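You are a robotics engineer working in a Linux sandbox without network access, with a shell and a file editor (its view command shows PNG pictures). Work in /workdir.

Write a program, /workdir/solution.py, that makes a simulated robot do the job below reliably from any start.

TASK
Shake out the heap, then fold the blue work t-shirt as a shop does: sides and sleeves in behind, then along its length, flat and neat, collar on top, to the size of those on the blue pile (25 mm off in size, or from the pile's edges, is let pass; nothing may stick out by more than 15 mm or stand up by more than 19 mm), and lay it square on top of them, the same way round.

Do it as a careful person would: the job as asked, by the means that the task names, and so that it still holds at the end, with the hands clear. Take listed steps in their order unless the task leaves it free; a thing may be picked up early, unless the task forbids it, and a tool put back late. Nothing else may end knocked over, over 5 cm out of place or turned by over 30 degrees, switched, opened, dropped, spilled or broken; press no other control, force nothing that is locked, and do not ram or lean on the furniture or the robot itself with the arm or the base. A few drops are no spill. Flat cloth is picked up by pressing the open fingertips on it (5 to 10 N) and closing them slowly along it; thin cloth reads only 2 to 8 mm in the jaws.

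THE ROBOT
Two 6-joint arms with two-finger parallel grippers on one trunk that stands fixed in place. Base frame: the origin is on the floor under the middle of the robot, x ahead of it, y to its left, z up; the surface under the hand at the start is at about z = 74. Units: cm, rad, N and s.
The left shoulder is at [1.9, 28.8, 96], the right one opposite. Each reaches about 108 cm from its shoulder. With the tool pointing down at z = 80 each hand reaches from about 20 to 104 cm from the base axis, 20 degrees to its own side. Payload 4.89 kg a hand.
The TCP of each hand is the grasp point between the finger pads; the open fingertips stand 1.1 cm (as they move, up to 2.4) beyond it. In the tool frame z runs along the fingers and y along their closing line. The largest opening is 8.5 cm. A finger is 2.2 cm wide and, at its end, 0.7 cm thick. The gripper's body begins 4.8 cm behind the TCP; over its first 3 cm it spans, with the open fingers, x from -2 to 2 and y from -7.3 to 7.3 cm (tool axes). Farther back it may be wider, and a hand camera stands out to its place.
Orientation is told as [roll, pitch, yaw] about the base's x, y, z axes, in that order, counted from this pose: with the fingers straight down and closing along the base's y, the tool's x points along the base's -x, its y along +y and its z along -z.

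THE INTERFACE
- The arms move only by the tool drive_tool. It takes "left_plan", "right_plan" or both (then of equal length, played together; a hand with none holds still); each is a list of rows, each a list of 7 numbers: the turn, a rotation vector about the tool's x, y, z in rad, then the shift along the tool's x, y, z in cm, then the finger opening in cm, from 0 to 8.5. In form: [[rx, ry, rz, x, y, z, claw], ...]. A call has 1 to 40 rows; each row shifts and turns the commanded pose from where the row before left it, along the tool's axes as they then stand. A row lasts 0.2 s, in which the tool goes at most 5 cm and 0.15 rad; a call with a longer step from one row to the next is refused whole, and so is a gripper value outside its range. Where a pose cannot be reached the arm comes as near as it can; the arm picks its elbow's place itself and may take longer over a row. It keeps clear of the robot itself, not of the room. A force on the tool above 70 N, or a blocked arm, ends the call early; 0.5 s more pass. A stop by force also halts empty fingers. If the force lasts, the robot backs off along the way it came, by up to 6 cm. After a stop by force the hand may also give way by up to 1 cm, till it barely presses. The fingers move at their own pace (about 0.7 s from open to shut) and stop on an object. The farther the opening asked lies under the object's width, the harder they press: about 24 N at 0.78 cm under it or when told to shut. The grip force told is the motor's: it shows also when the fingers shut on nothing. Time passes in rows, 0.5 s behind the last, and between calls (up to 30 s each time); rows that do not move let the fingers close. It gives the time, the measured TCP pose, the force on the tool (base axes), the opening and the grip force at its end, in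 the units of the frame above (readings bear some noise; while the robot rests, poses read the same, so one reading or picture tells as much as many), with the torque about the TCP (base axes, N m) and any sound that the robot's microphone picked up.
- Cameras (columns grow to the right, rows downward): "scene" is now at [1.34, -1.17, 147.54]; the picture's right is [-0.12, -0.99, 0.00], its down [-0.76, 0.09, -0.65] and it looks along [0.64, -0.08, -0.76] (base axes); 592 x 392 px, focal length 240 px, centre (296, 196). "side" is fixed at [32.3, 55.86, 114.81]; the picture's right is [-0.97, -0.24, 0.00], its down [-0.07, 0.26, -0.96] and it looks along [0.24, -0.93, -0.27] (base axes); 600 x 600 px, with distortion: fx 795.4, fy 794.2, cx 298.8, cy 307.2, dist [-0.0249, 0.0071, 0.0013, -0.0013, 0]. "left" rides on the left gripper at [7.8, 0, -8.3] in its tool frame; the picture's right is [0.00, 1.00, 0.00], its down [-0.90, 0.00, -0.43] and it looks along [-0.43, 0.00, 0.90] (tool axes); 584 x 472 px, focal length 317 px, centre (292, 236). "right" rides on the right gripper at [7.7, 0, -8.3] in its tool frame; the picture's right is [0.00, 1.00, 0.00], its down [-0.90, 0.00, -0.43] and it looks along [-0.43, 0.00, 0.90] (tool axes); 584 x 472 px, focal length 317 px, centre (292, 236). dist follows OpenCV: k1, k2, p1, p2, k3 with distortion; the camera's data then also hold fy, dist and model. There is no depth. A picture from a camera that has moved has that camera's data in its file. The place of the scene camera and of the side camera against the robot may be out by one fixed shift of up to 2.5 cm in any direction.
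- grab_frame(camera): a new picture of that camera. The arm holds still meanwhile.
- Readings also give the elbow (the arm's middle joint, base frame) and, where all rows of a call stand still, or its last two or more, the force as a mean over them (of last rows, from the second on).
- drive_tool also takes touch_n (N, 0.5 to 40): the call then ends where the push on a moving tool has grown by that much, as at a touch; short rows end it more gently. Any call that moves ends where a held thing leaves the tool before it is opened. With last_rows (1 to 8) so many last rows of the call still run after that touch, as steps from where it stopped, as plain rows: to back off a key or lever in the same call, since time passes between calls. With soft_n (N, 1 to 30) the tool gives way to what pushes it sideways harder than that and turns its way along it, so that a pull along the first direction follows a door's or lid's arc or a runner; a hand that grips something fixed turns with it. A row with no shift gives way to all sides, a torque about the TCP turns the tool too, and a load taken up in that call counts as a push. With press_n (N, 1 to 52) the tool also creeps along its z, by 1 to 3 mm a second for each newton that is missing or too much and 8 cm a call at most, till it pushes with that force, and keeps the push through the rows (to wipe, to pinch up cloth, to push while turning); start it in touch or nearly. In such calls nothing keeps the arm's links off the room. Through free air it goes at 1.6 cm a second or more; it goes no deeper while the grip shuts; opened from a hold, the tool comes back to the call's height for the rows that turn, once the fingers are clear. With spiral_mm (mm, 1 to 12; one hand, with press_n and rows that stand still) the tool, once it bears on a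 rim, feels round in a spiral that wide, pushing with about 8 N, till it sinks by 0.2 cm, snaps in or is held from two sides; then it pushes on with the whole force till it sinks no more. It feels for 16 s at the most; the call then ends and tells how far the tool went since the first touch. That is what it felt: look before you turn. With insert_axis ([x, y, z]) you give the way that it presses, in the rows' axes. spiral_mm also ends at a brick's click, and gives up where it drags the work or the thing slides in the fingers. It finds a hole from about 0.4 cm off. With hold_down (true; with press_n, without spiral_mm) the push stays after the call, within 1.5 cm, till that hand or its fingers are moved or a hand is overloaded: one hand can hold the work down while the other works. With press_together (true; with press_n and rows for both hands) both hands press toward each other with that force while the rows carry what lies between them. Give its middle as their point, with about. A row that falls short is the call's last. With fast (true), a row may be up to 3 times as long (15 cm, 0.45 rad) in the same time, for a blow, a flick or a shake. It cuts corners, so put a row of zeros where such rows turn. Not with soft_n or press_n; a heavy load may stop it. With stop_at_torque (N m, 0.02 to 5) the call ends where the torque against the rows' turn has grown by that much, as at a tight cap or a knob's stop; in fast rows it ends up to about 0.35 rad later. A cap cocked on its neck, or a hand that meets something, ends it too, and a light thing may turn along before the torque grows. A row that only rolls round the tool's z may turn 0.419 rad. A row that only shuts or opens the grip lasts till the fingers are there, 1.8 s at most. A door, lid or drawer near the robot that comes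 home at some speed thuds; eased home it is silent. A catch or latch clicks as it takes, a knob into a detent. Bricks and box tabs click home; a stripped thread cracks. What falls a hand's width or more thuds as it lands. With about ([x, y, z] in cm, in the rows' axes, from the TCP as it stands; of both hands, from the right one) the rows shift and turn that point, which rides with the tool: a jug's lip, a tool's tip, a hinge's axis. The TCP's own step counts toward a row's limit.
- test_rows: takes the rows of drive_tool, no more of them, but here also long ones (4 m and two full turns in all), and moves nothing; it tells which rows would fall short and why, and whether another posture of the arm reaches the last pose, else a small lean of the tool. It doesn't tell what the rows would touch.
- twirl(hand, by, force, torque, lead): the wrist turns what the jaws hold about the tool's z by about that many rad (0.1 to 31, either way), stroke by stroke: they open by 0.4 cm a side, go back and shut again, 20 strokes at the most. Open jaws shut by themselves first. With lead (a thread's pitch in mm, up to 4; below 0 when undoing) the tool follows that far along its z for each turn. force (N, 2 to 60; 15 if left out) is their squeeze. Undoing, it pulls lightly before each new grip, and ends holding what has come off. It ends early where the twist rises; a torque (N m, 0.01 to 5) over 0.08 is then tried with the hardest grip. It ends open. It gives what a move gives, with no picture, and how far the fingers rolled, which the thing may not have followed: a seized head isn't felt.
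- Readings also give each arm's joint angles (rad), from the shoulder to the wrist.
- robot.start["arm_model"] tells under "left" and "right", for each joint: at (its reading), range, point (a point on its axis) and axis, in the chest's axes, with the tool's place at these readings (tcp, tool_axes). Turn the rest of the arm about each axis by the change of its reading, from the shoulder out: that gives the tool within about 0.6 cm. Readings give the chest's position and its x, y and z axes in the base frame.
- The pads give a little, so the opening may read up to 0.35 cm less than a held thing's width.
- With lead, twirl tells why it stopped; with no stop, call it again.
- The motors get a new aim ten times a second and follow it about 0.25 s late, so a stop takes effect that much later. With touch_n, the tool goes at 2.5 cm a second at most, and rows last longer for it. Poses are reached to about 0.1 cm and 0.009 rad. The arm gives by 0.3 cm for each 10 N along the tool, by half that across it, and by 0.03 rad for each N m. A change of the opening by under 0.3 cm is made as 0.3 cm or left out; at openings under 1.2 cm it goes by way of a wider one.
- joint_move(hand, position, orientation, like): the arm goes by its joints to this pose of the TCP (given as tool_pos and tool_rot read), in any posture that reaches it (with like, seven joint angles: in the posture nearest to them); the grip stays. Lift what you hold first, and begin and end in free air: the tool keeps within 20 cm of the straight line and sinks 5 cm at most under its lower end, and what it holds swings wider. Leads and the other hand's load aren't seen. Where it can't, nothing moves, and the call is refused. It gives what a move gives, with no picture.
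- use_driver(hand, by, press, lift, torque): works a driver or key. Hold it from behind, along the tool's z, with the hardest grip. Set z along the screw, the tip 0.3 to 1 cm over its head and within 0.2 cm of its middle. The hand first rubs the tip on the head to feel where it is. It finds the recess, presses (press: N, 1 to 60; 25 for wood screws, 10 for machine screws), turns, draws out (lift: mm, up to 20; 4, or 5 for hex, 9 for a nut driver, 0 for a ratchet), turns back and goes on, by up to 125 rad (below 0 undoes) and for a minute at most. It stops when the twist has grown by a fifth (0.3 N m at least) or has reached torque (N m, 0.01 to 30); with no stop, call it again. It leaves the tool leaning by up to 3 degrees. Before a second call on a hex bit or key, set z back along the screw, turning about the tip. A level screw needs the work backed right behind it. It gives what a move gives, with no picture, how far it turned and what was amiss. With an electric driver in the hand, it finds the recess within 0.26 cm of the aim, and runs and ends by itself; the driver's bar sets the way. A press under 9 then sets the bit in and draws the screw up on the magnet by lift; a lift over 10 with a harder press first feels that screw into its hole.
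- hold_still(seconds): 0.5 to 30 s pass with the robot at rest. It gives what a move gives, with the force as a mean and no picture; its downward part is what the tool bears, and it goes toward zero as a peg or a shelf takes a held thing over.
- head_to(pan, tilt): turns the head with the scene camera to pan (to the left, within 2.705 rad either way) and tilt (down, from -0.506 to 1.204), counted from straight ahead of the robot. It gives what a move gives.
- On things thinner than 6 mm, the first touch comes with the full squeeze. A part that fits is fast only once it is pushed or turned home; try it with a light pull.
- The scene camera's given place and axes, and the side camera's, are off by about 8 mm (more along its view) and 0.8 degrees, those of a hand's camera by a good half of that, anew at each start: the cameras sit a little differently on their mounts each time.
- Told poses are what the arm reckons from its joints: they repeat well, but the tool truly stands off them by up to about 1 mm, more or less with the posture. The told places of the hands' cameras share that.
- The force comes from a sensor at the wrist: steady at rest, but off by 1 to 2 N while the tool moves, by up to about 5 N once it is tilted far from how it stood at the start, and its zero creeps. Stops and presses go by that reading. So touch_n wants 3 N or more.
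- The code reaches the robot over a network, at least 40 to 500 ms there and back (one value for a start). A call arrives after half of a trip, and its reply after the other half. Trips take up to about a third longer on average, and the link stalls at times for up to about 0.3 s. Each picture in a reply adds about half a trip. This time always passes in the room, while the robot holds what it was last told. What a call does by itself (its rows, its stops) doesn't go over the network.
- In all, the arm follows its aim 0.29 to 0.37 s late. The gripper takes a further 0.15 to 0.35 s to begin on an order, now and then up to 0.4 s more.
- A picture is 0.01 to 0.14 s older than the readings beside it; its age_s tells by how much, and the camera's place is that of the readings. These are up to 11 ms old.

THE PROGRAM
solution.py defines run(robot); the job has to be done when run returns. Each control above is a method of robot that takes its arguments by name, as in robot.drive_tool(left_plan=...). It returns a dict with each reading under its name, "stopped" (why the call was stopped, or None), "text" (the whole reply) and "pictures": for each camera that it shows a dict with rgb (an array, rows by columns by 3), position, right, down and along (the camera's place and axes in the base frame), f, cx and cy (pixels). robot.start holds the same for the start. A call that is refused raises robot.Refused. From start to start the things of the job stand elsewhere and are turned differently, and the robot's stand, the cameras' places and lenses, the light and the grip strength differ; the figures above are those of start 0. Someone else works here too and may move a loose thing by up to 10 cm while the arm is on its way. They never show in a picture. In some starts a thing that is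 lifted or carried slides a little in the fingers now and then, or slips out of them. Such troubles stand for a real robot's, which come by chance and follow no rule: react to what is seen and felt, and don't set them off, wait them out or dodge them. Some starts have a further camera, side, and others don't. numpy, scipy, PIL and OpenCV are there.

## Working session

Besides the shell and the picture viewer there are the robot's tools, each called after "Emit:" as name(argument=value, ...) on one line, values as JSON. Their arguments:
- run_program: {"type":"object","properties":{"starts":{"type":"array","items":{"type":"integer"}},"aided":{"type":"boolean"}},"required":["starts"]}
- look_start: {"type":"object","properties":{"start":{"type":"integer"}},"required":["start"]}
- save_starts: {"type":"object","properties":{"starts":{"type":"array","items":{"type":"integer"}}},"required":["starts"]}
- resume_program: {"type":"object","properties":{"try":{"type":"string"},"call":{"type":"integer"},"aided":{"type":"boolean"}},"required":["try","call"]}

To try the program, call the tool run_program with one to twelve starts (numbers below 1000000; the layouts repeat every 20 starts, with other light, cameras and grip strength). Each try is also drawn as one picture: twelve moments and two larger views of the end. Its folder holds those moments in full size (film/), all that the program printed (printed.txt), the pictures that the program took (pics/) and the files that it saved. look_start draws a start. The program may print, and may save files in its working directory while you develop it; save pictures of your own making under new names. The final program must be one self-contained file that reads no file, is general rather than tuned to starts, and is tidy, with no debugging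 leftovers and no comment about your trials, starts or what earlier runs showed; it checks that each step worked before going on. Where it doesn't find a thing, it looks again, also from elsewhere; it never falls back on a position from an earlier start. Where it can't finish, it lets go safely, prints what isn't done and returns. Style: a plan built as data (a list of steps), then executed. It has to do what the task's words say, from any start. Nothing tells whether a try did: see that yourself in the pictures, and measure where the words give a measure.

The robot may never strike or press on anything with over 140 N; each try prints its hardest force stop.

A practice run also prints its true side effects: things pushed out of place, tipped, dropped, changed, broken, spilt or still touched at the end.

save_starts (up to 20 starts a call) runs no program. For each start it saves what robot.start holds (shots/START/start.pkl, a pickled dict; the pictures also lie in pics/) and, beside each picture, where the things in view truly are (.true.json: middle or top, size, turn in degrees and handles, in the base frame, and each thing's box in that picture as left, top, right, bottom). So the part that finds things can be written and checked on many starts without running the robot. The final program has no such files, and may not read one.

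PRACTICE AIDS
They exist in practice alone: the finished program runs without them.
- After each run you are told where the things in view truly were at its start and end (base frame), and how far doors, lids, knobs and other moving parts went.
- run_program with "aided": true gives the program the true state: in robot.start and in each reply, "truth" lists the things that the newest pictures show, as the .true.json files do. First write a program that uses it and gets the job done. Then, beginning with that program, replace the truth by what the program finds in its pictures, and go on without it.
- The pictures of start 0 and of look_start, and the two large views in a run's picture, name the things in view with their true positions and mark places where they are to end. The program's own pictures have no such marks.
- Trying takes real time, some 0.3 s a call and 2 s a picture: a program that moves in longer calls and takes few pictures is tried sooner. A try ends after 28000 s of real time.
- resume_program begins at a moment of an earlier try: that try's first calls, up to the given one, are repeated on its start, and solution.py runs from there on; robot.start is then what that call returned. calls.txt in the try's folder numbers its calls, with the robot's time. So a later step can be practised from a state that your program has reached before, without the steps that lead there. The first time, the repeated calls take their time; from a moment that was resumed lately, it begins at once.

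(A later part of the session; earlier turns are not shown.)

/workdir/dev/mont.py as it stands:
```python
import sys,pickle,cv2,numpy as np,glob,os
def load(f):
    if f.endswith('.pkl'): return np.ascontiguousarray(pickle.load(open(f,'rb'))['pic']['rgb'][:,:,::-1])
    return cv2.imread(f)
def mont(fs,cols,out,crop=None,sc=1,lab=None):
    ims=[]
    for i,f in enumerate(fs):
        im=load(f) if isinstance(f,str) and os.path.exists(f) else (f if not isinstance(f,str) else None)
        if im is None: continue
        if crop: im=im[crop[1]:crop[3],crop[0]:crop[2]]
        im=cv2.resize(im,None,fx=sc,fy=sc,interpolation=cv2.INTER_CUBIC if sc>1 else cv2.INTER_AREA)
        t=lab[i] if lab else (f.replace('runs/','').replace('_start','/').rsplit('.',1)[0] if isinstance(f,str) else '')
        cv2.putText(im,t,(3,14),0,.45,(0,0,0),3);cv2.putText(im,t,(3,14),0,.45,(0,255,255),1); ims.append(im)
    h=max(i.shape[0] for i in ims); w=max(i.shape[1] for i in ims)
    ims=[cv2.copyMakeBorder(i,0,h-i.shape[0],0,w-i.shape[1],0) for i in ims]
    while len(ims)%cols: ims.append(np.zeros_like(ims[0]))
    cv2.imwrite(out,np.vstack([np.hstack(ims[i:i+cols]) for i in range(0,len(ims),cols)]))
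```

```bash
cd /workdir; for d in runs/022_start*; do echo "== $d"; grep -E "VARIANT|SETBACK|CHECK|CRASH|CAP|hang |edges|crease|print at" $d/log.txt | cut -c1-200; grep -E "collar" $d/log.txt | grep -v "F(7[0-9]\.[0-9],[34][0-9]" | cut -c1-220; grep "pic left" $d/log.txt | tail -n 1 | cut -c1-60; done
```

```text
== runs/022_start21
  hang 46.5 False 77.0 print True
  hang 49.0 False 70.49 print False
  hang 66.0 True 45.67 print True
  hang 41.75 False 66.08 print False
CHECK FAILED turn_round the shirt does not hang open from its hem
recheck failed take_hem the shirt does not hang open from its hem
  hang 54.25 False 63.92 print False
  hang 67.5 True 47.21 print False
  edges F(33.6,-8.7,3.8deg,68.6x0.0) ((22.2,22.4),(28.7,28.2),(29.8,27.3),(25.8,24.9),(23.7,23.0),(23.9,23.2),(23.9,23.5),(23.6,23.3),(23.2,23.2))
  crease 1 [14.0,14.0] (13.6,14.1,14.1,14.0,14.0,14.0,13.9,14.0,14.0,14.1,14.1,13.9,13.4,20.5,14.6) other (22.5,22.7,22.8,22.6,22.5)
  edges F(33.6,-8.7,3.8deg,68.6x0.0) ((13.7,22.2),(14.2,27.9),(14.5,27.1),(14.2,24.8),(14.3,22.7),(14.4,22.7),(14.6,22.8),(14.0,22.6),(13.1,22.4))
  crease 1 [14.3,14.4] (14.0,14.3,14.4,14.3,14.3,14.2,14.2,14.2,14.4,14.4,14.5,14.4,14.1,13.6,13.1) other (22.7,22.8,22.8,22.8,22.6)
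  crease -1 [14.6,14.1] (14.5,14.6,14.6,14.6,14.6,14.6,14.6,14.6,14.4,14.3,14.2,13.9,13.7,13.7,22.3) other (13.7,13.6,13.6,13.6,13.1)
  crease -1 [14.6,13.9] (14.5,14.7,14.5,14.6,14.5,14.6,14.6,14.6,14.4,14.1,13.9,13.9,13.5,13.5,21.6) other (13.6,13.6,13.6,13.6,13.3)
  print at [15.3,-0.2]
  collar (F(34.2,-9.3,4.3deg,68.8x29.1),0.31) ((14.2,14.3),(14.7,14.4),(14.7,14.6),(14.6,14.5),(14.6,14.8),(14.6,14.7),(14.4,14.6),(14.3,14.4),(14.0,14.1),(13.6,13.8),(12.6,13.5))
  collar (F(99.0,-4.0,184.3deg,36.6x29.7),0.35) ((14.2,14.0),(14.4,14.7),(14.7,14.6),(15.0,14.6),(15.0,15.1))
#183 pic left [82.0,[[68.8,52.0,79.2],[69.3,40.1,78.9],[67.4
== runs/022_start23
  hang 36.25 False 71.24 print False
  hang 68.25 True 45.11 print False
  edges F(34.2,-7.4,4.0deg,68.7x0.0) ((20.7,23.4),(26.7,29.5),(29.0,28.1),(26.4,25.7),(22.9,24.0),(22.8,23.9),(22.8,23.7),(23.0,23.4),(23.3,23.3))
  crease 1 [14.4,14.5] (14.3,14.3,14.3,14.5,14.3,14.4,14.4,14.6,14.5,14.6,14.5,14.3,14.5,21.7,14.2) other (22.6,22.9,22.9,22.6,22.4)
  edges F(34.2,-7.4,4.0deg,68.7x0.0) ((14.7,21.4),(14.5,28.0),(14.7,27.9),(14.9,25.2),(14.9,23.1),(15.1,22.8),(15.2,22.3),(14.9,21.9),(14.2,21.6))
  crease 1 [14.8,15.1] (14.5,14.5,14.8,14.8,14.8,14.9,14.9,14.9,15.1,15.1,15.2,15.0,14.9,14.7,14.2) other (22.8,22.6,22.3,22.1,21.9)
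  crease -1 [14.1,13.6] (14.0,14.0,14.3,14.1,14.1,13.9,13.7,13.7,13.7,13.8,13.5,13.6,13.6,13.3,9.4) other (14.8,14.7,14.7,14.4,14.2)
  crease -1 [14.0,13.5] (14.0,14.0,14.1,14.1,13.9,13.9,13.7,13.7,13.7,13.6,13.5,13.4,13.3,13.6,23.0) other (14.8,14.7,14.7,14.4,14.2)
  print at [14.7,1.1]
CHECK FAILED lay_on_pile the shirt juts out from the pile
  collar (F(34.8,-7.4,4.5deg,69.0x29.1),0.34) ((14.2,14.3),(14.3,14.4),(14.5,14.4),(14.5,14.6),(14.6,14.6),(14.6,14.5),(14.6,14.5),(14.7,14.6),(14.5,14.4),(14.0,14.3),(13.5,13.8))
  collar (F(101.1,-2.0,187.5deg,38.1x29.9),0.27) ((14.0,13.9),(14.9,14.5),(15.0,15.0),(15.0,14.9),(14.9,14.9),(14.8,15.0))
#141 pic left [82.0,[[67.3,44.5,79.3],[60.9,32.4,79.7],[64.4
== runs/022_start24
  hang 46.0 False 74.1 print False
  hang 54.5 False 69.78 print False
  hang 67.0 True 46.74 print True
  hang 69.25 True 45.94 print False
  edges F(35.3,-11.3,5.5deg,68.5x0.0) ((21.9,22.3),(28.5,28.9),(31.8,28.0),(28.5,24.5),(23.9,23.5),(23.9,23.8),(23.8,23.9),(23.7,23.9),(23.8,23.3))
  crease 1 [14.6,14.0] (14.8,14.8,14.8,14.6,14.5,14.5,14.7,14.4,14.2,14.0,14.0,18.0,16.2,14.4,12.0) other (23.1,23.2,23.1,23.0,22.9)
  edges F(35.3,-11.3,5.5deg,68.5x0.0) ((14.7,22.0),(14.9,27.9),(14.8,27.8),(14.7,24.5),(14.9,23.1),(14.6,23.0),(14.4,22.9),(13.9,22.7),(13.5,22.6))
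  crease 1 [14.8,14.3] (14.8,14.9,14.8,14.8,14.7,14.8,14.8,14.8,14.7,14.6,14.5,14.1,14.0,13.8,13.5) other (23.0,23.0,22.9,22.8,22.7)
  crease -1 [13.1,13.5] (12.9,13.0,13.1,13.1,13.1,13.0,13.4,13.4,13.4,13.5,13.4,13.4,14.0,22.4,14.4) other (13.9,13.5,13.4,13.2,13.1)
  print at [14.3,0.3]
  collar (F(35.7,-10.4,4.0deg,69.1x27.9),0.23) ((13.7,14.3),(13.9,14.0),(13.9,13.9),(14.0,13.8),(14.1,13.7),(14.2,13.9),(14.0,14.0),(13.8,14.0),(13.7,13.6),(13.3,13.1),(12.9,12.5))
  collar (F(100.8,-5.5,183.0deg,35.7x28.4),0.51) ((13.9,13.6),(13.9,13.9),(14.1,14.0),(14.0,14.1),(14.2,14.4))
#151 pic left [82.2,[[69.3,53.4,79.3],[71.9,40.7,80.1],[62.2
== runs/022_start25
SETBACK shake_out the shirt has slipped from the hand
  hang 45.75 False 74.0 print False
  hang 51.75 False 75.84 print False
  hang 64.0 True 46.1 print True
  hang 65.5 True 44.3 print False
  edges F(33.6,-10.1,5.4deg,67.5x0.0) ((21.7,22.5),(28.4,29.1),(29.9,28.9),(26.6,26.4),(23.6,23.9),(23.5,23.8),(23.3,23.7),(23.0,23.2),(23.0,22.9))
  crease 1 [14.8,14.2] (14.9,15.0,14.9,14.7,14.6,14.7,14.8,14.7,14.6,14.5,14.3,14.2,13.6,16.4,22.6) other (22.7,22.5,22.4,22.1,21.8)
  edges F(33.6,-10.1,5.4deg,67.5x0.0) ((14.8,22.0),(15.1,27.9),(15.0,28.6),(14.8,26.1),(15.0,23.4),(14.8,23.1),(14.5,22.7),(14.3,22.2),(13.9,21.8))
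  crease 1 [14.9,14.6] (15.0,15.2,15.1,14.9,14.8,14.9,15.0,15.0,14.9,14.7,14.6,14.5,14.3,14.0,13.8) other (23.1,22.9,22.7,22.5,22.2)
  crease -1 [14.6,14.6] (14.3,14.7,14.7,14.6,14.5,14.7,14.8,14.7,14.7,14.6,14.6,14.7,14.6,14.4,22.2) other (14.3,14.3,14.2,14.1,13.7)
  crease -1 [13.8,13.3] (13.6,13.7,13.8,13.8,13.8,13.8,13.8,13.9,13.8,13.8,13.6,13.2,12.7,12.9,20.6) other (14.3,14.2,14.2,14.1,14.0)
  print at [14.8,0.6]
  collar (F(34.0,-9.5,4.9deg,67.9x29.0),0.22) ((14.1,14.3),(14.5,14.5),(14.5,14.6),(14.4,14.6),(14.5,14.6),(14.5,14.5),(14.4,14.6),(14.2,14.4),(14.2,14.2),(13.9,13.9),(13.5,13.4))
  collar (F(99.9,-4.9,184.9deg,37.0x30.2),0.41) ((13.1,14.2),(14.7,15.0),(14.9,15.1),(15.1,14.9),(15.1,15.1))
#169 pic left [81.9,[[65.3,46.8,79.3],[67.3,35.1,79.0],[63.3
== runs/022_start27
  hang 45.0 False 76.69 print False
  hang 54.5 False 68.33 print False
  hang 67.25 True 47.46 print False
  edges F(35.7,-16.3,11.4deg,68.2x0.0) ((21.0,22.7),(26.8,28.4),(29.8,27.2),(27.6,25.2),(23.1,23.7),(23.0,23.8),(23.0,23.7),(22.9,23.2),(23.1,22.8))
  crease 1 [13.8,13.4] (13.9,13.9,13.9,13.8,13.8,13.8,14.0,14.2,14.2,14.1,13.6,13.3,12.9,17.5,22.8) other (22.6,22.5,22.4,22.1,21.9)
  edges F(35.7,-16.3,11.4deg,68.2x0.0) ((14.1,21.4),(14.1,27.5),(14.2,26.9),(14.2,24.8),(14.7,22.9),(14.7,22.7),(14.3,22.6),(13.6,22.0),(13.6,21.4))
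  crease 1 [14.2,14.2] (14.2,14.2,14.2,14.1,14.3,14.3,14.6,14.7,14.6,14.6,14.3,14.0,13.7,13.7,13.6) other (22.7,22.6,22.6,22.3,22.0)
  crease -1 [15.1,14.6] (14.2,14.8,15.0,15.1,17.9,16.8,17.3,18.6,20.4,21.5,14.7,14.4,14.1,21.8,14.5) other (9.8,14.1,13.6,13.1,12.7)
  crease -1 [14.6,14.0] (13.8,14.3,14.6,14.6,16.8,15.7,16.3,17.9,19.3,21.0,14.2,13.8,13.6,20.8,22.1) other (12.2,14.3,13.6,13.1,12.6)
  print at [15.6,0.2]
  collar (F(36.4,-16.6,11.4deg,68.2x29.4),0.4) ((14.2,13.3),(14.4,14.4),(14.5,14.7),(14.5,14.9),(14.7,14.8),(15.1,14.7),(15.0,14.7),(14.6,14.5),(14.0,14.2),(13.6,13.5),(13.2,12.6))
  collar (F(101.8,-3.2,192.9deg,37.7x30.1),0.35) ((13.6,14.3),(14.8,14.9),(15.2,14.8),(15.0,14.9),(15.1,15.2),(14.8,15.5))
#141 pic left [82.2,[[63.8,46.2,79.2],[64.2,35.0,78.7],[58.0
== runs/022_start28
  hang 45.0 False 74.07 print False
SETBACK take_hem the shirt has slipped from a hand
  hang 55.25 False 66.71 print False
  hang 68.0 True 50.04 print True
  hang 69.5 True 49.16 print False
  edges F(35.1,-12.0,10.7deg,68.4x0.0) ((21.0,23.1),(26.6,28.2),(29.3,31.1),(25.5,28.0),(23.0,24.0),(23.0,23.8),(23.0,23.5),(22.8,22.6),(22.1,21.5))
  crease 1 [14.2,14.5] (13.8,13.9,14.1,14.2,14.2,14.3,14.6,14.9,15.0,14.8,14.6,14.3,14.2,14.0,13.0) other (23.5,23.2,23.0,22.6,22.1)
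  crease 1 [14.2,14.0] (13.8,13.9,14.1,14.1,14.2,14.3,14.6,14.8,14.8,14.5,14.2,13.8,13.4,13.3,12.3) other (23.5,23.3,23.0,22.7,22.0)
  edges F(35.1,-12.0,10.7deg,68.4x0.0) ((14.1,22.3),(14.4,27.9),(14.6,30.8),(14.7,27.5),(15.4,23.8),(15.4,23.6),(15.2,23.3),(14.7,22.5),(13.7,21.3))
  crease 1 [14.7,15.2] (14.2,14.5,14.5,14.6,14.7,15.0,15.3,15.4,15.3,15.3,15.3,15.1,14.7,14.4,13.3) other (23.6,23.5,23.3,23.0,22.5)
  crease -1 [15.1,15.0] (15.6,15.5,15.3,15.2,15.0,14.8,14.8,14.8,14.9,15.0,15.0,14.9,20.0,10.8,9.1) other (13.6,15.1,14.9,14.6,14.3)
  crease -1 [13.9,12.7] (14.1,14.0,13.8,13.9,13.7,14.0,13.4,13.2,13.1,12.9,12.3,11.7,19.0,7.0,9.2) other (15.2,15.1,14.9,14.6,14.3)
  print at [15.1,1.6]
  collar (F(35.6,-11.7,11.7deg,67.7x28.6),0.3) ((13.7,14.2),(14.0,14.3),(14.1,14.2),(14.1,14.2),(14.4,14.3),(14.6,14.2),(14.4,14.5),(14.3,14.1),(13.8,13.4),(13.3,12.8),(11.7,11.9))
  collar (F(100.4,1.6,190.7deg,36.2x29.9),0.43) ((13.6,13.6),(14.7,14.5),(14.9,14.6),(15.0,14.9),(15.0,15.1))
#174 pic left [82.0,[[66.8,47.6,79.0],[68.1,32.4,79.6],[58.5
== runs/022_start29
  hang 43.0 False 79.57 print True
SETBACK take_hem the shirt has slipped from a hand
  hang 40.0 False 53.47 print False
  hang 63.25 False 40.08 print False
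  hang 73.5 True 46.47 print True
  hang 68.25 True 46.11 print False
  edges F(37.0,-13.3,7.5deg,65.7x0.0) ((18.0,21.9),(22.6,25.0),(22.2,23.0),(22.5,21.4),(22.7,21.6),(23.0,22.4),(22.9,22.7),(22.8,23.4),(22.7,23.0))
  crease 1 [18.2,14.6] (16.6,18.0,18.4,18.4,18.3,18.2,17.9,17.2,16.5,15.8,15.1,14.1,13.1,12.5,5.7) other (21.7,21.8,21.7,21.9,22.4)
  crease 1 [16.1,13.8] (14.4,15.5,15.9,16.1,16.1,16.3,16.4,15.9,15.4,14.6,13.9,13.5,12.8,12.8,13.2) other (21.7,21.8,21.7,21.9,22.5)
  edges F(37.0,-13.3,7.5deg,65.7x0.0) ((13.3,21.6),(14.0,24.6),(14.7,22.8),(15.1,21.2),(15.0,21.3),(14.7,21.9),(14.4,21.9),(14.2,22.4),(13.6,21.7))
  crease 1 [15.0,14.3] (13.7,14.2,14.6,15.0,15.0,15.1,15.2,15.0,14.9,14.6,14.4,14.3,14.3,13.7,13.5) other (21.9,22.0,21.9,22.0,22.4)
  crease -1 [15.7,16.9] (14.6,14.5,15.1,15.6,15.7,16.1,16.8,16.4,16.5,16.8,16.9,16.8,17.3,23.2,10.7) other (6.1,12.7,12.8,12.6,12.6)
  crease -1 [13.4,14.8] (13.3,13.0,13.4,14.1,12.9,13.3,14.2,14.2,14.5,14.8,14.7,14.9,16.1,5.8,7.0) other (9.6,12.8,12.8,12.6,12.6)
CHECK FAILED fold_length the folded shirt is not the size of the pile
  print at [15.1,-0.1]
SETBACK lay_on_pile stopped in row 3 (left hand): the arm was blocked (hand on something outside); the commanded pose is now the measured one
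  collar (F(36.9,-13.4,6.5deg,65.6x28.4),0.4) ((11.3,13.3),(12.6,13.5),(13.4,13.8),(13.8,14.0),(14.2,14.1),(14.4,13.8),(14.3,14.5),(14.2,14.2),(14.2,14.3),(14.0,13.9))
  collar (F(104.5,-3.0,191.0deg,32.8x30.2),0.47) ((14.9,14.7),(14.6,15.2),(15.2,15.1),(15.3,15.0),(14.9,14.2))
#168 pic left [79.7,[[101.7,5.4,74.6],[103.2,-13.3,75.6],[85
== runs/022_start30
  hang 51.25 False 79.8 print True
  hang 52.25 False 70.17 print False
SETBACK take_hem the shirt has slipped from a hand
SETBACK take_hem the shirt has slipped from a hand
  hang 39.5 False 74.34 print False
CAP
#122 pic left [109.9,[[47.2,-14.9,74.6],[50.6,-28.6,98.2],[5
== runs/022_start31
  hang 35.75 False 72.96 print False
  hang 67.75 True 47.31 print False
  edges F(37.3,-2.3,-3.4deg,67.3x0.0) ((21.5,23.3),(27.5,29.3),(28.1,28.0),(24.8,25.0),(23.1,23.3),(23.3,23.3),(23.4,23.1),(23.2,23.6),(23.1,23.2))
  crease 1 [13.9,15.2] (13.9,14.0,13.8,14.0,13.8,13.8,14.0,14.0,14.2,14.2,14.2,21.0,15.2,14.1,5.6) other (21.0,22.5,22.1,22.1,22.3)
  crease 1 [13.9,14.0] (13.9,14.0,13.8,14.0,13.8,13.8,14.0,14.0,14.0,13.9,14.0,20.4,13.9,6.1,3.8) other (21.0,22.4,22.1,22.1,22.1)
  edges F(37.3,-2.3,-3.4deg,67.3x0.0) ((14.2,23.1),(14.2,29.3),(14.2,28.0),(14.3,25.0),(14.5,23.2),(14.3,23.1),(14.5,22.6),(13.5,22.8),(12.0,22.3))
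  crease 1 [14.3,14.3] (14.3,14.3,14.3,14.3,14.3,14.3,14.5,14.5,14.4,14.4,14.4,14.1,13.6,12.9,11.6) other (23.1,22.8,22.6,22.4,22.8)
  crease -1 [14.1,13.4] (13.8,14.0,14.3,14.0,14.0,14.1,14.1,13.8,13.6,13.6,13.4,13.4,13.2,12.9,7.7) other (13.5,13.5,13.5,13.0,12.3)
  print at [14.9,1.1]
SETBACK lay_on_pile stopped in row 6 (left hand): the arm was blocked (arm near the other arm); the commanded pose is now the measured one
  collar (F(37.7,-2.4,-3.4deg,67.4x28.4),0.36) ((13.8,13.7),(13.9,14.3),(14.0,14.3),(14.1,14.2),(14.2,14.3),(14.1,14.0),(14.1,13.9),(14.1,13.8),(13.7,13.9),(13.0,13.3),(11.0,12.7))
  collar (F(103.6,-6.3,176.6deg,35.2x28.8),0.41) ((14.0,13.2),(14.2,14.1),(14.6,14.2),(14.6,14.2),(14.3,14.5))
#117 pic left [78.3,[[87.9,0.4,74.8],[95.5,-9.3,74.4],[88.5,
== runs/022_start36
  hang 43.0 False 74.79 print False
  hang 51.75 False 72.24 print False
  hang 66.75 True 46.58 print False
  edges F(33.7,-10.0,5.2deg,68.4x0.0) ((23.4,22.5),(28.9,28.7),(32.8,27.9),(30.6,25.2),(24.6,23.6),(24.5,23.6),(24.4,23.7),(24.4,23.8),(23.8,24.1))
  crease 1 [13.5,13.2] (13.6,13.7,13.7,13.7,13.4,13.4,13.5,13.5,13.4,13.3,13.3,13.2,13.0,21.3,14.3) other (22.7,22.7,22.6,22.5,22.6)
  edges F(33.7,-10.0,5.2deg,68.4x0.0) ((13.6,22.0),(14.0,28.1),(14.0,27.9),(13.8,25.1),(14.0,22.9),(14.0,22.8),(14.0,22.5),(13.9,22.1),(13.6,22.3))
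  crease 1 [13.9,14.0] (13.8,14.1,14.0,13.9,13.8,13.8,13.9,14.0,14.0,14.0,13.9,14.0,13.9,13.8,13.7) other (22.8,22.7,22.5,22.3,22.1)
  crease -1 [14.6,13.9] (14.8,14.7,14.8,14.7,14.6,14.6,14.5,14.3,14.3,14.1,14.0,13.6,13.5,12.8,9.0) other (13.0,12.9,12.8,12.7,12.6)
  print at [14.3,-1.2]
  collar (F(34.1,-10.7,5.2deg,69.0x28.4),0.2) ((14.0,14.2),(14.5,14.4),(14.4,14.3),(14.1,14.3),(14.1,14.2),(14.2,14.1),(13.9,14.0),(13.9,13.9),(13.6,13.8),(13.3,13.4),(13.0,13.0))
  collar (F(99.6,-4.5,185.2deg,36.8x28.6),0.3) ((13.8,13.9),(14.4,14.4),(14.4,14.2),(14.1,14.1),(14.1,14.3))
#139 pic left [82.2,[[68.8,51.7,79.1],[70.2,40.5,79.4],[59.3
== runs/022_start38
  hang 42.75 False 75.72 print False
  hang 65.0 False 43.06 print False
  hang 66.5 True 51.34 print False
  edges F(34.6,-6.6,1.0deg,68.4x0.0) ((22.5,20.1),(28.6,29.1),(28.8,28.0),(26.1,25.9),(23.5,24.0),(23.6,23.9),(23.7,23.8),(23.6,23.5),(22.9,23.3))
  crease 1 [14.3,14.5] (14.2,14.1,14.3,14.2,14.4,14.3,14.5,14.7,14.6,14.5,14.2,16.9,15.6,13.5,8.9) other (23.4,23.2,23.1,23.1,22.7)
  crease 1 [14.3,14.0] (14.2,14.3,14.3,14.2,14.4,14.3,14.5,14.4,14.4,14.0,13.7,16.4,14.3,13.3,8.2) other (23.4,23.2,23.1,23.1,22.7)
  edges F(34.6,-6.6,1.0deg,68.4x0.0) ((14.5,20.1),(14.7,28.9),(14.8,28.0),(14.9,25.9),(15.2,23.8),(15.1,23.7),(14.7,23.6),(13.8,23.2),(12.9,23.3))
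  crease 1 [14.9,14.7] (14.7,14.9,14.8,15.0,14.9,15.1,15.3,15.2,15.1,15.0,14.7,14.4,14.1,13.5,12.9) other (23.7,23.7,23.6,23.4,23.2)
  crease -1 [14.8,14.3] (14.6,14.9,15.0,14.8,14.6,14.7,14.8,14.8,14.7,14.5,14.5,14.1,14.2,14.5,19.1) other (14.1,14.0,13.9,13.4,13.1)
  crease -1 [14.3,13.4] (14.1,14.4,14.2,14.3,14.1,14.2,14.3,14.1,13.9,13.7,13.5,13.4,13.4,14.0,19.6) other (14.3,14.0,13.9,13.6,13.1)
  print at [14.8,1.0]
  collar (F(35.0,-6.0,0.0deg,68.4x28.8),0.42) ((14.0,14.5),(14.3,14.5),(14.3,14.5),(14.3,14.2),(14.5,14.3),(14.7,14.3),(14.7,14.0),(14.7,14.0),(14.2,14.0),(13.7,14.0),(13.0,14.0))
  collar (F(99.7,-5.3,177.0deg,36.9x30.2),0.31) ((14.5,13.6),(14.8,14.2),(14.9,14.7),(14.9,15.1),(15.2,15.3))
#144 pic left [82.6,[[67.2,53.4,78.8],[68.9,40.4,79.0],[62.0
== runs/022_start39
  hang 42.25 False 72.49 print False
  hang 52.0 False 72.22 print False
  hang 66.0 True 45.65 print False
  edges F(34.4,-2.7,-0.7deg,67.6x0.0) ((21.3,21.7),(28.4,27.9),(28.2,27.3),(25.3,24.7),(23.9,22.6),(24.0,23.0),(24.1,23.4),(24.0,23.8),(23.3,24.2))
  crease 1 [13.7,13.8] (13.6,13.9,13.9,13.7,13.5,13.6,13.9,14.0,14.0,14.0,13.8,13.6,16.7,22.2,15.3) other (21.5,22.2,22.4,22.3,22.3)
  edges F(34.4,-2.7,-0.7deg,67.6x0.0) ((14.1,21.4),(14.1,27.9),(14.2,27.1),(14.0,24.5),(14.4,22.4),(14.3,22.5),(14.4,22.4),(14.2,22.3),(13.0,22.7))
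  crease 1 [14.1,14.3] (14.1,14.1,14.2,14.2,14.0,14.1,14.4,14.4,14.2,14.3,14.3,14.2,14.2,13.7,12.5) other (22.5,22.4,22.4,22.3,22.3)
  crease -1 [14.7,14.6] (14.2,14.9,14.8,14.8,14.7,14.7,14.6,14.8,14.5,14.7,14.7,14.6,14.6,14.8,19.9) other (13.8,13.8,13.6,13.4,13.2)
  crease -1 [14.7,13.9] (14.2,14.9,14.8,14.8,14.7,14.4,14.4,14.6,14.5,14.2,14.2,13.9,13.8,14.0,19.9) other (14.0,13.8,13.6,13.4,13.2)
  print at [16.6,-1.0]
  collar (F(34.7,-3.5,-0.2deg,68.7x29.2),0.48) ((14.5,14.0),(14.8,14.7),(14.5,14.7),(14.3,14.4),(14.6,14.4),(14.6,14.6),(14.6,14.6),(14.4,14.3),(14.2,14.3),(13.7,14.0),(12.3,13.0))
  collar (F(101.4,-3.2,180.8deg,37.0x29.9),0.3) ((14.7,13.8),(15.1,14.4),(15.0,14.7),(15.2,14.8),(14.9,15.1),(14.8,15.0))
#147 pic left [83.3,[[69.7,47.7,78.6],[65.2,37.1,79.4],[58.3
```

```bash
cd /workdir; cat tmp/top.py; python tmp/top.py 022_start21 022_start23 022_start24 022_start25 022_start27
```

```text
import sys,glob,os,re; sys.path.insert(0,'/workdir/tmp'); sys.path.insert(0,'/workdir/dev')
from c3 import *
def rect(r,ns,F,z,k=10,box=None):
    ps=[pic(r,n) for n in ns]; A,C=np.meshgrid(np.arange(-5,43,1/k),np.arange(-21,21,1/k),indexing='ij')
    v,ok=resample(ps,np.dstack([F.origin+np.dstack([A,C])@F.axes,A*0+z])); b=blue(v); g=v.mean(2); m=np.median(g[b])
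    im=np.where(b[...,None],np.clip(128+(g-m)/m*128*2,0,255)[...,None]*[1,.95,.85],v[...,::-1]).clip(0,255).astype('u1').copy()
    for e,c in ((0,(0,200,0)),(2.5,(0,0,220)),(-2.5,(0,0,220))):
        l=F.length; cv2.rectangle(im,(int((21-14.3-e)*k),int((5+l/2-18.6-e)*k)),(int((21+14.3+e)*k),int((5+l/2+18.6+e)*k)),c,1)
    cv2.putText(im,r[4:],(4,14),0,.5,(0,0,255),1); return im
def both(r):
    R=f'/workdir/runs/{r}/'; L=open(R+'log.txt').read(); job=Job(None); job.pile_z=77.8
    P=re.findall(r'  pile F\((\S+?),(\S+?),(\S+?)deg,(\S+?)x(\S+?)\)',L)[-1]; P=list(map(float,P)); job.pile=Frame(np.array(P[:2]),np.radians(P[2]),*P[3:]); out=[np.zeros((480,420,3),'u1')]*2
    for f in sorted(glob.glob(R+'v*_fold_length.pkl'))[-1:]:
        n=int(f.split('/')[-1][1:4]); _,c=shirt_in(job,[pic(r,n-2),pic(r,n)],75.5); F,m=collar_frame(c,np.pi); out[0]=rect(r,(n-2,n),F,75.5)
        print(r,np.round([F.length,F.width],1),'ends',np.round([far_end(F,c,x) for x in (-11,0,11)],1))
    if os.path.exists(R+'final.pkl'):
        o,a,l,w,z,n=pickle.load(open(R+'final.pkl','rb')); out[1]=rect(r,(n-2,n),Frame(o,a,l,w),z+1.8)
    return out
if __name__=='__main__':
    o=[both(r) for r in sys.argv[1:]]; mont([x[0] for x in o]+[x[1] for x in o],len(o),'/workdir/tmp/a.png',sc=min(1,4.6/len(o)))
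022_start21 [36.6 29.7] ends [36.2 36.8 35.9]
022_start23 [38.1 29.9] ends [37.4 38.2 37.7]
022_start24 [35.7 28.4] ends [35.1 35.9 34.7]
022_start25 [37.  30.2] ends [36.7 37.  36.7]
022_start27 [37.7 30.1] ends [37.3 37.9 36.8]
```

View /workdir/tmp/a.png

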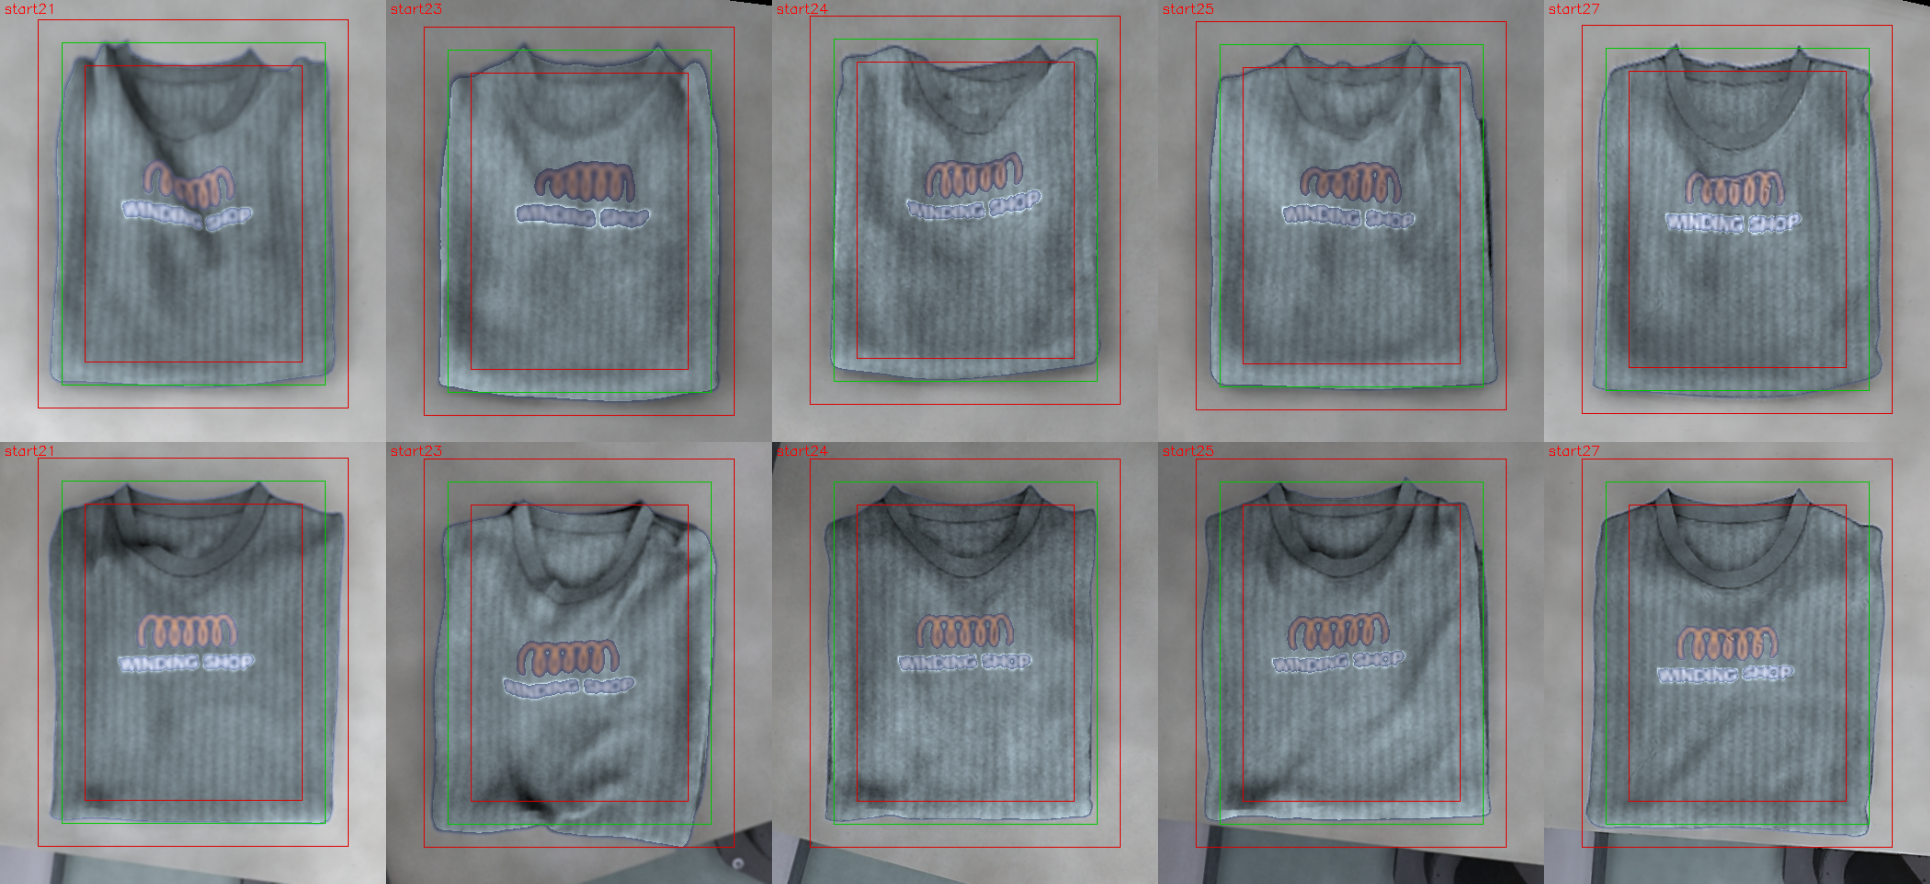

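```bash
cd /workdir; python tmp/top.py 022_start28 022_start36 022_start38 022_start39 022_start31; cat tmp/prof.py
```

```text
022_start28 [36.2 29.9] ends [35.8 36.3 35.8]
022_start36 [36.8 28.6] ends [36.2 37.  36.5]
022_start38 [36.9 30.2] ends [36.8 37.  36.1]
022_start39 [37.1 29.9] ends [36.5 37.1 37.1]
022_start31 [35.2 28.8] ends [34.5 35.4 34.6]
import sys,glob,os; sys.path.insert(0,'/workdir/dev')
from zoom import *
from mont import *
def prof(r):
    R=f'/workdir/runs/{r}/'; out=[]
    o,a,l,w,z,n=pickle.load(open(R+'final.pkl','rb')); P=Frame(o,a,l,w)
    d=pickle.load(open(R+f'p{n+2:03d}.pkl','rb')); p=remounted(balanced(d['pic']),d['mount']); k=20
    Z,A=np.meshgrid(np.arange(86,72,-1/k),np.arange(-3,42,1/k),indexing='ij')
    v,ok=resample([p],np.dstack([P.origin+np.dstack([A,A*0+8])@P.axes,Z])); im=(255*(v[:,:,::-1]/255).clip(0,1)**.7).astype('u1').copy()
    for h in (2,3,4): cv2.line(im,(0,int((86-z-h)*k)),(25,int((86-z-h)*k)),(0,0,255),1)
    cv2.putText(im,r,(40,14),0,.5,(0,0,255),1); return im
if __name__=='__main__': mont([prof(r) for r in sys.argv[1:]],2,'/workdir/tmp/a.png')
```

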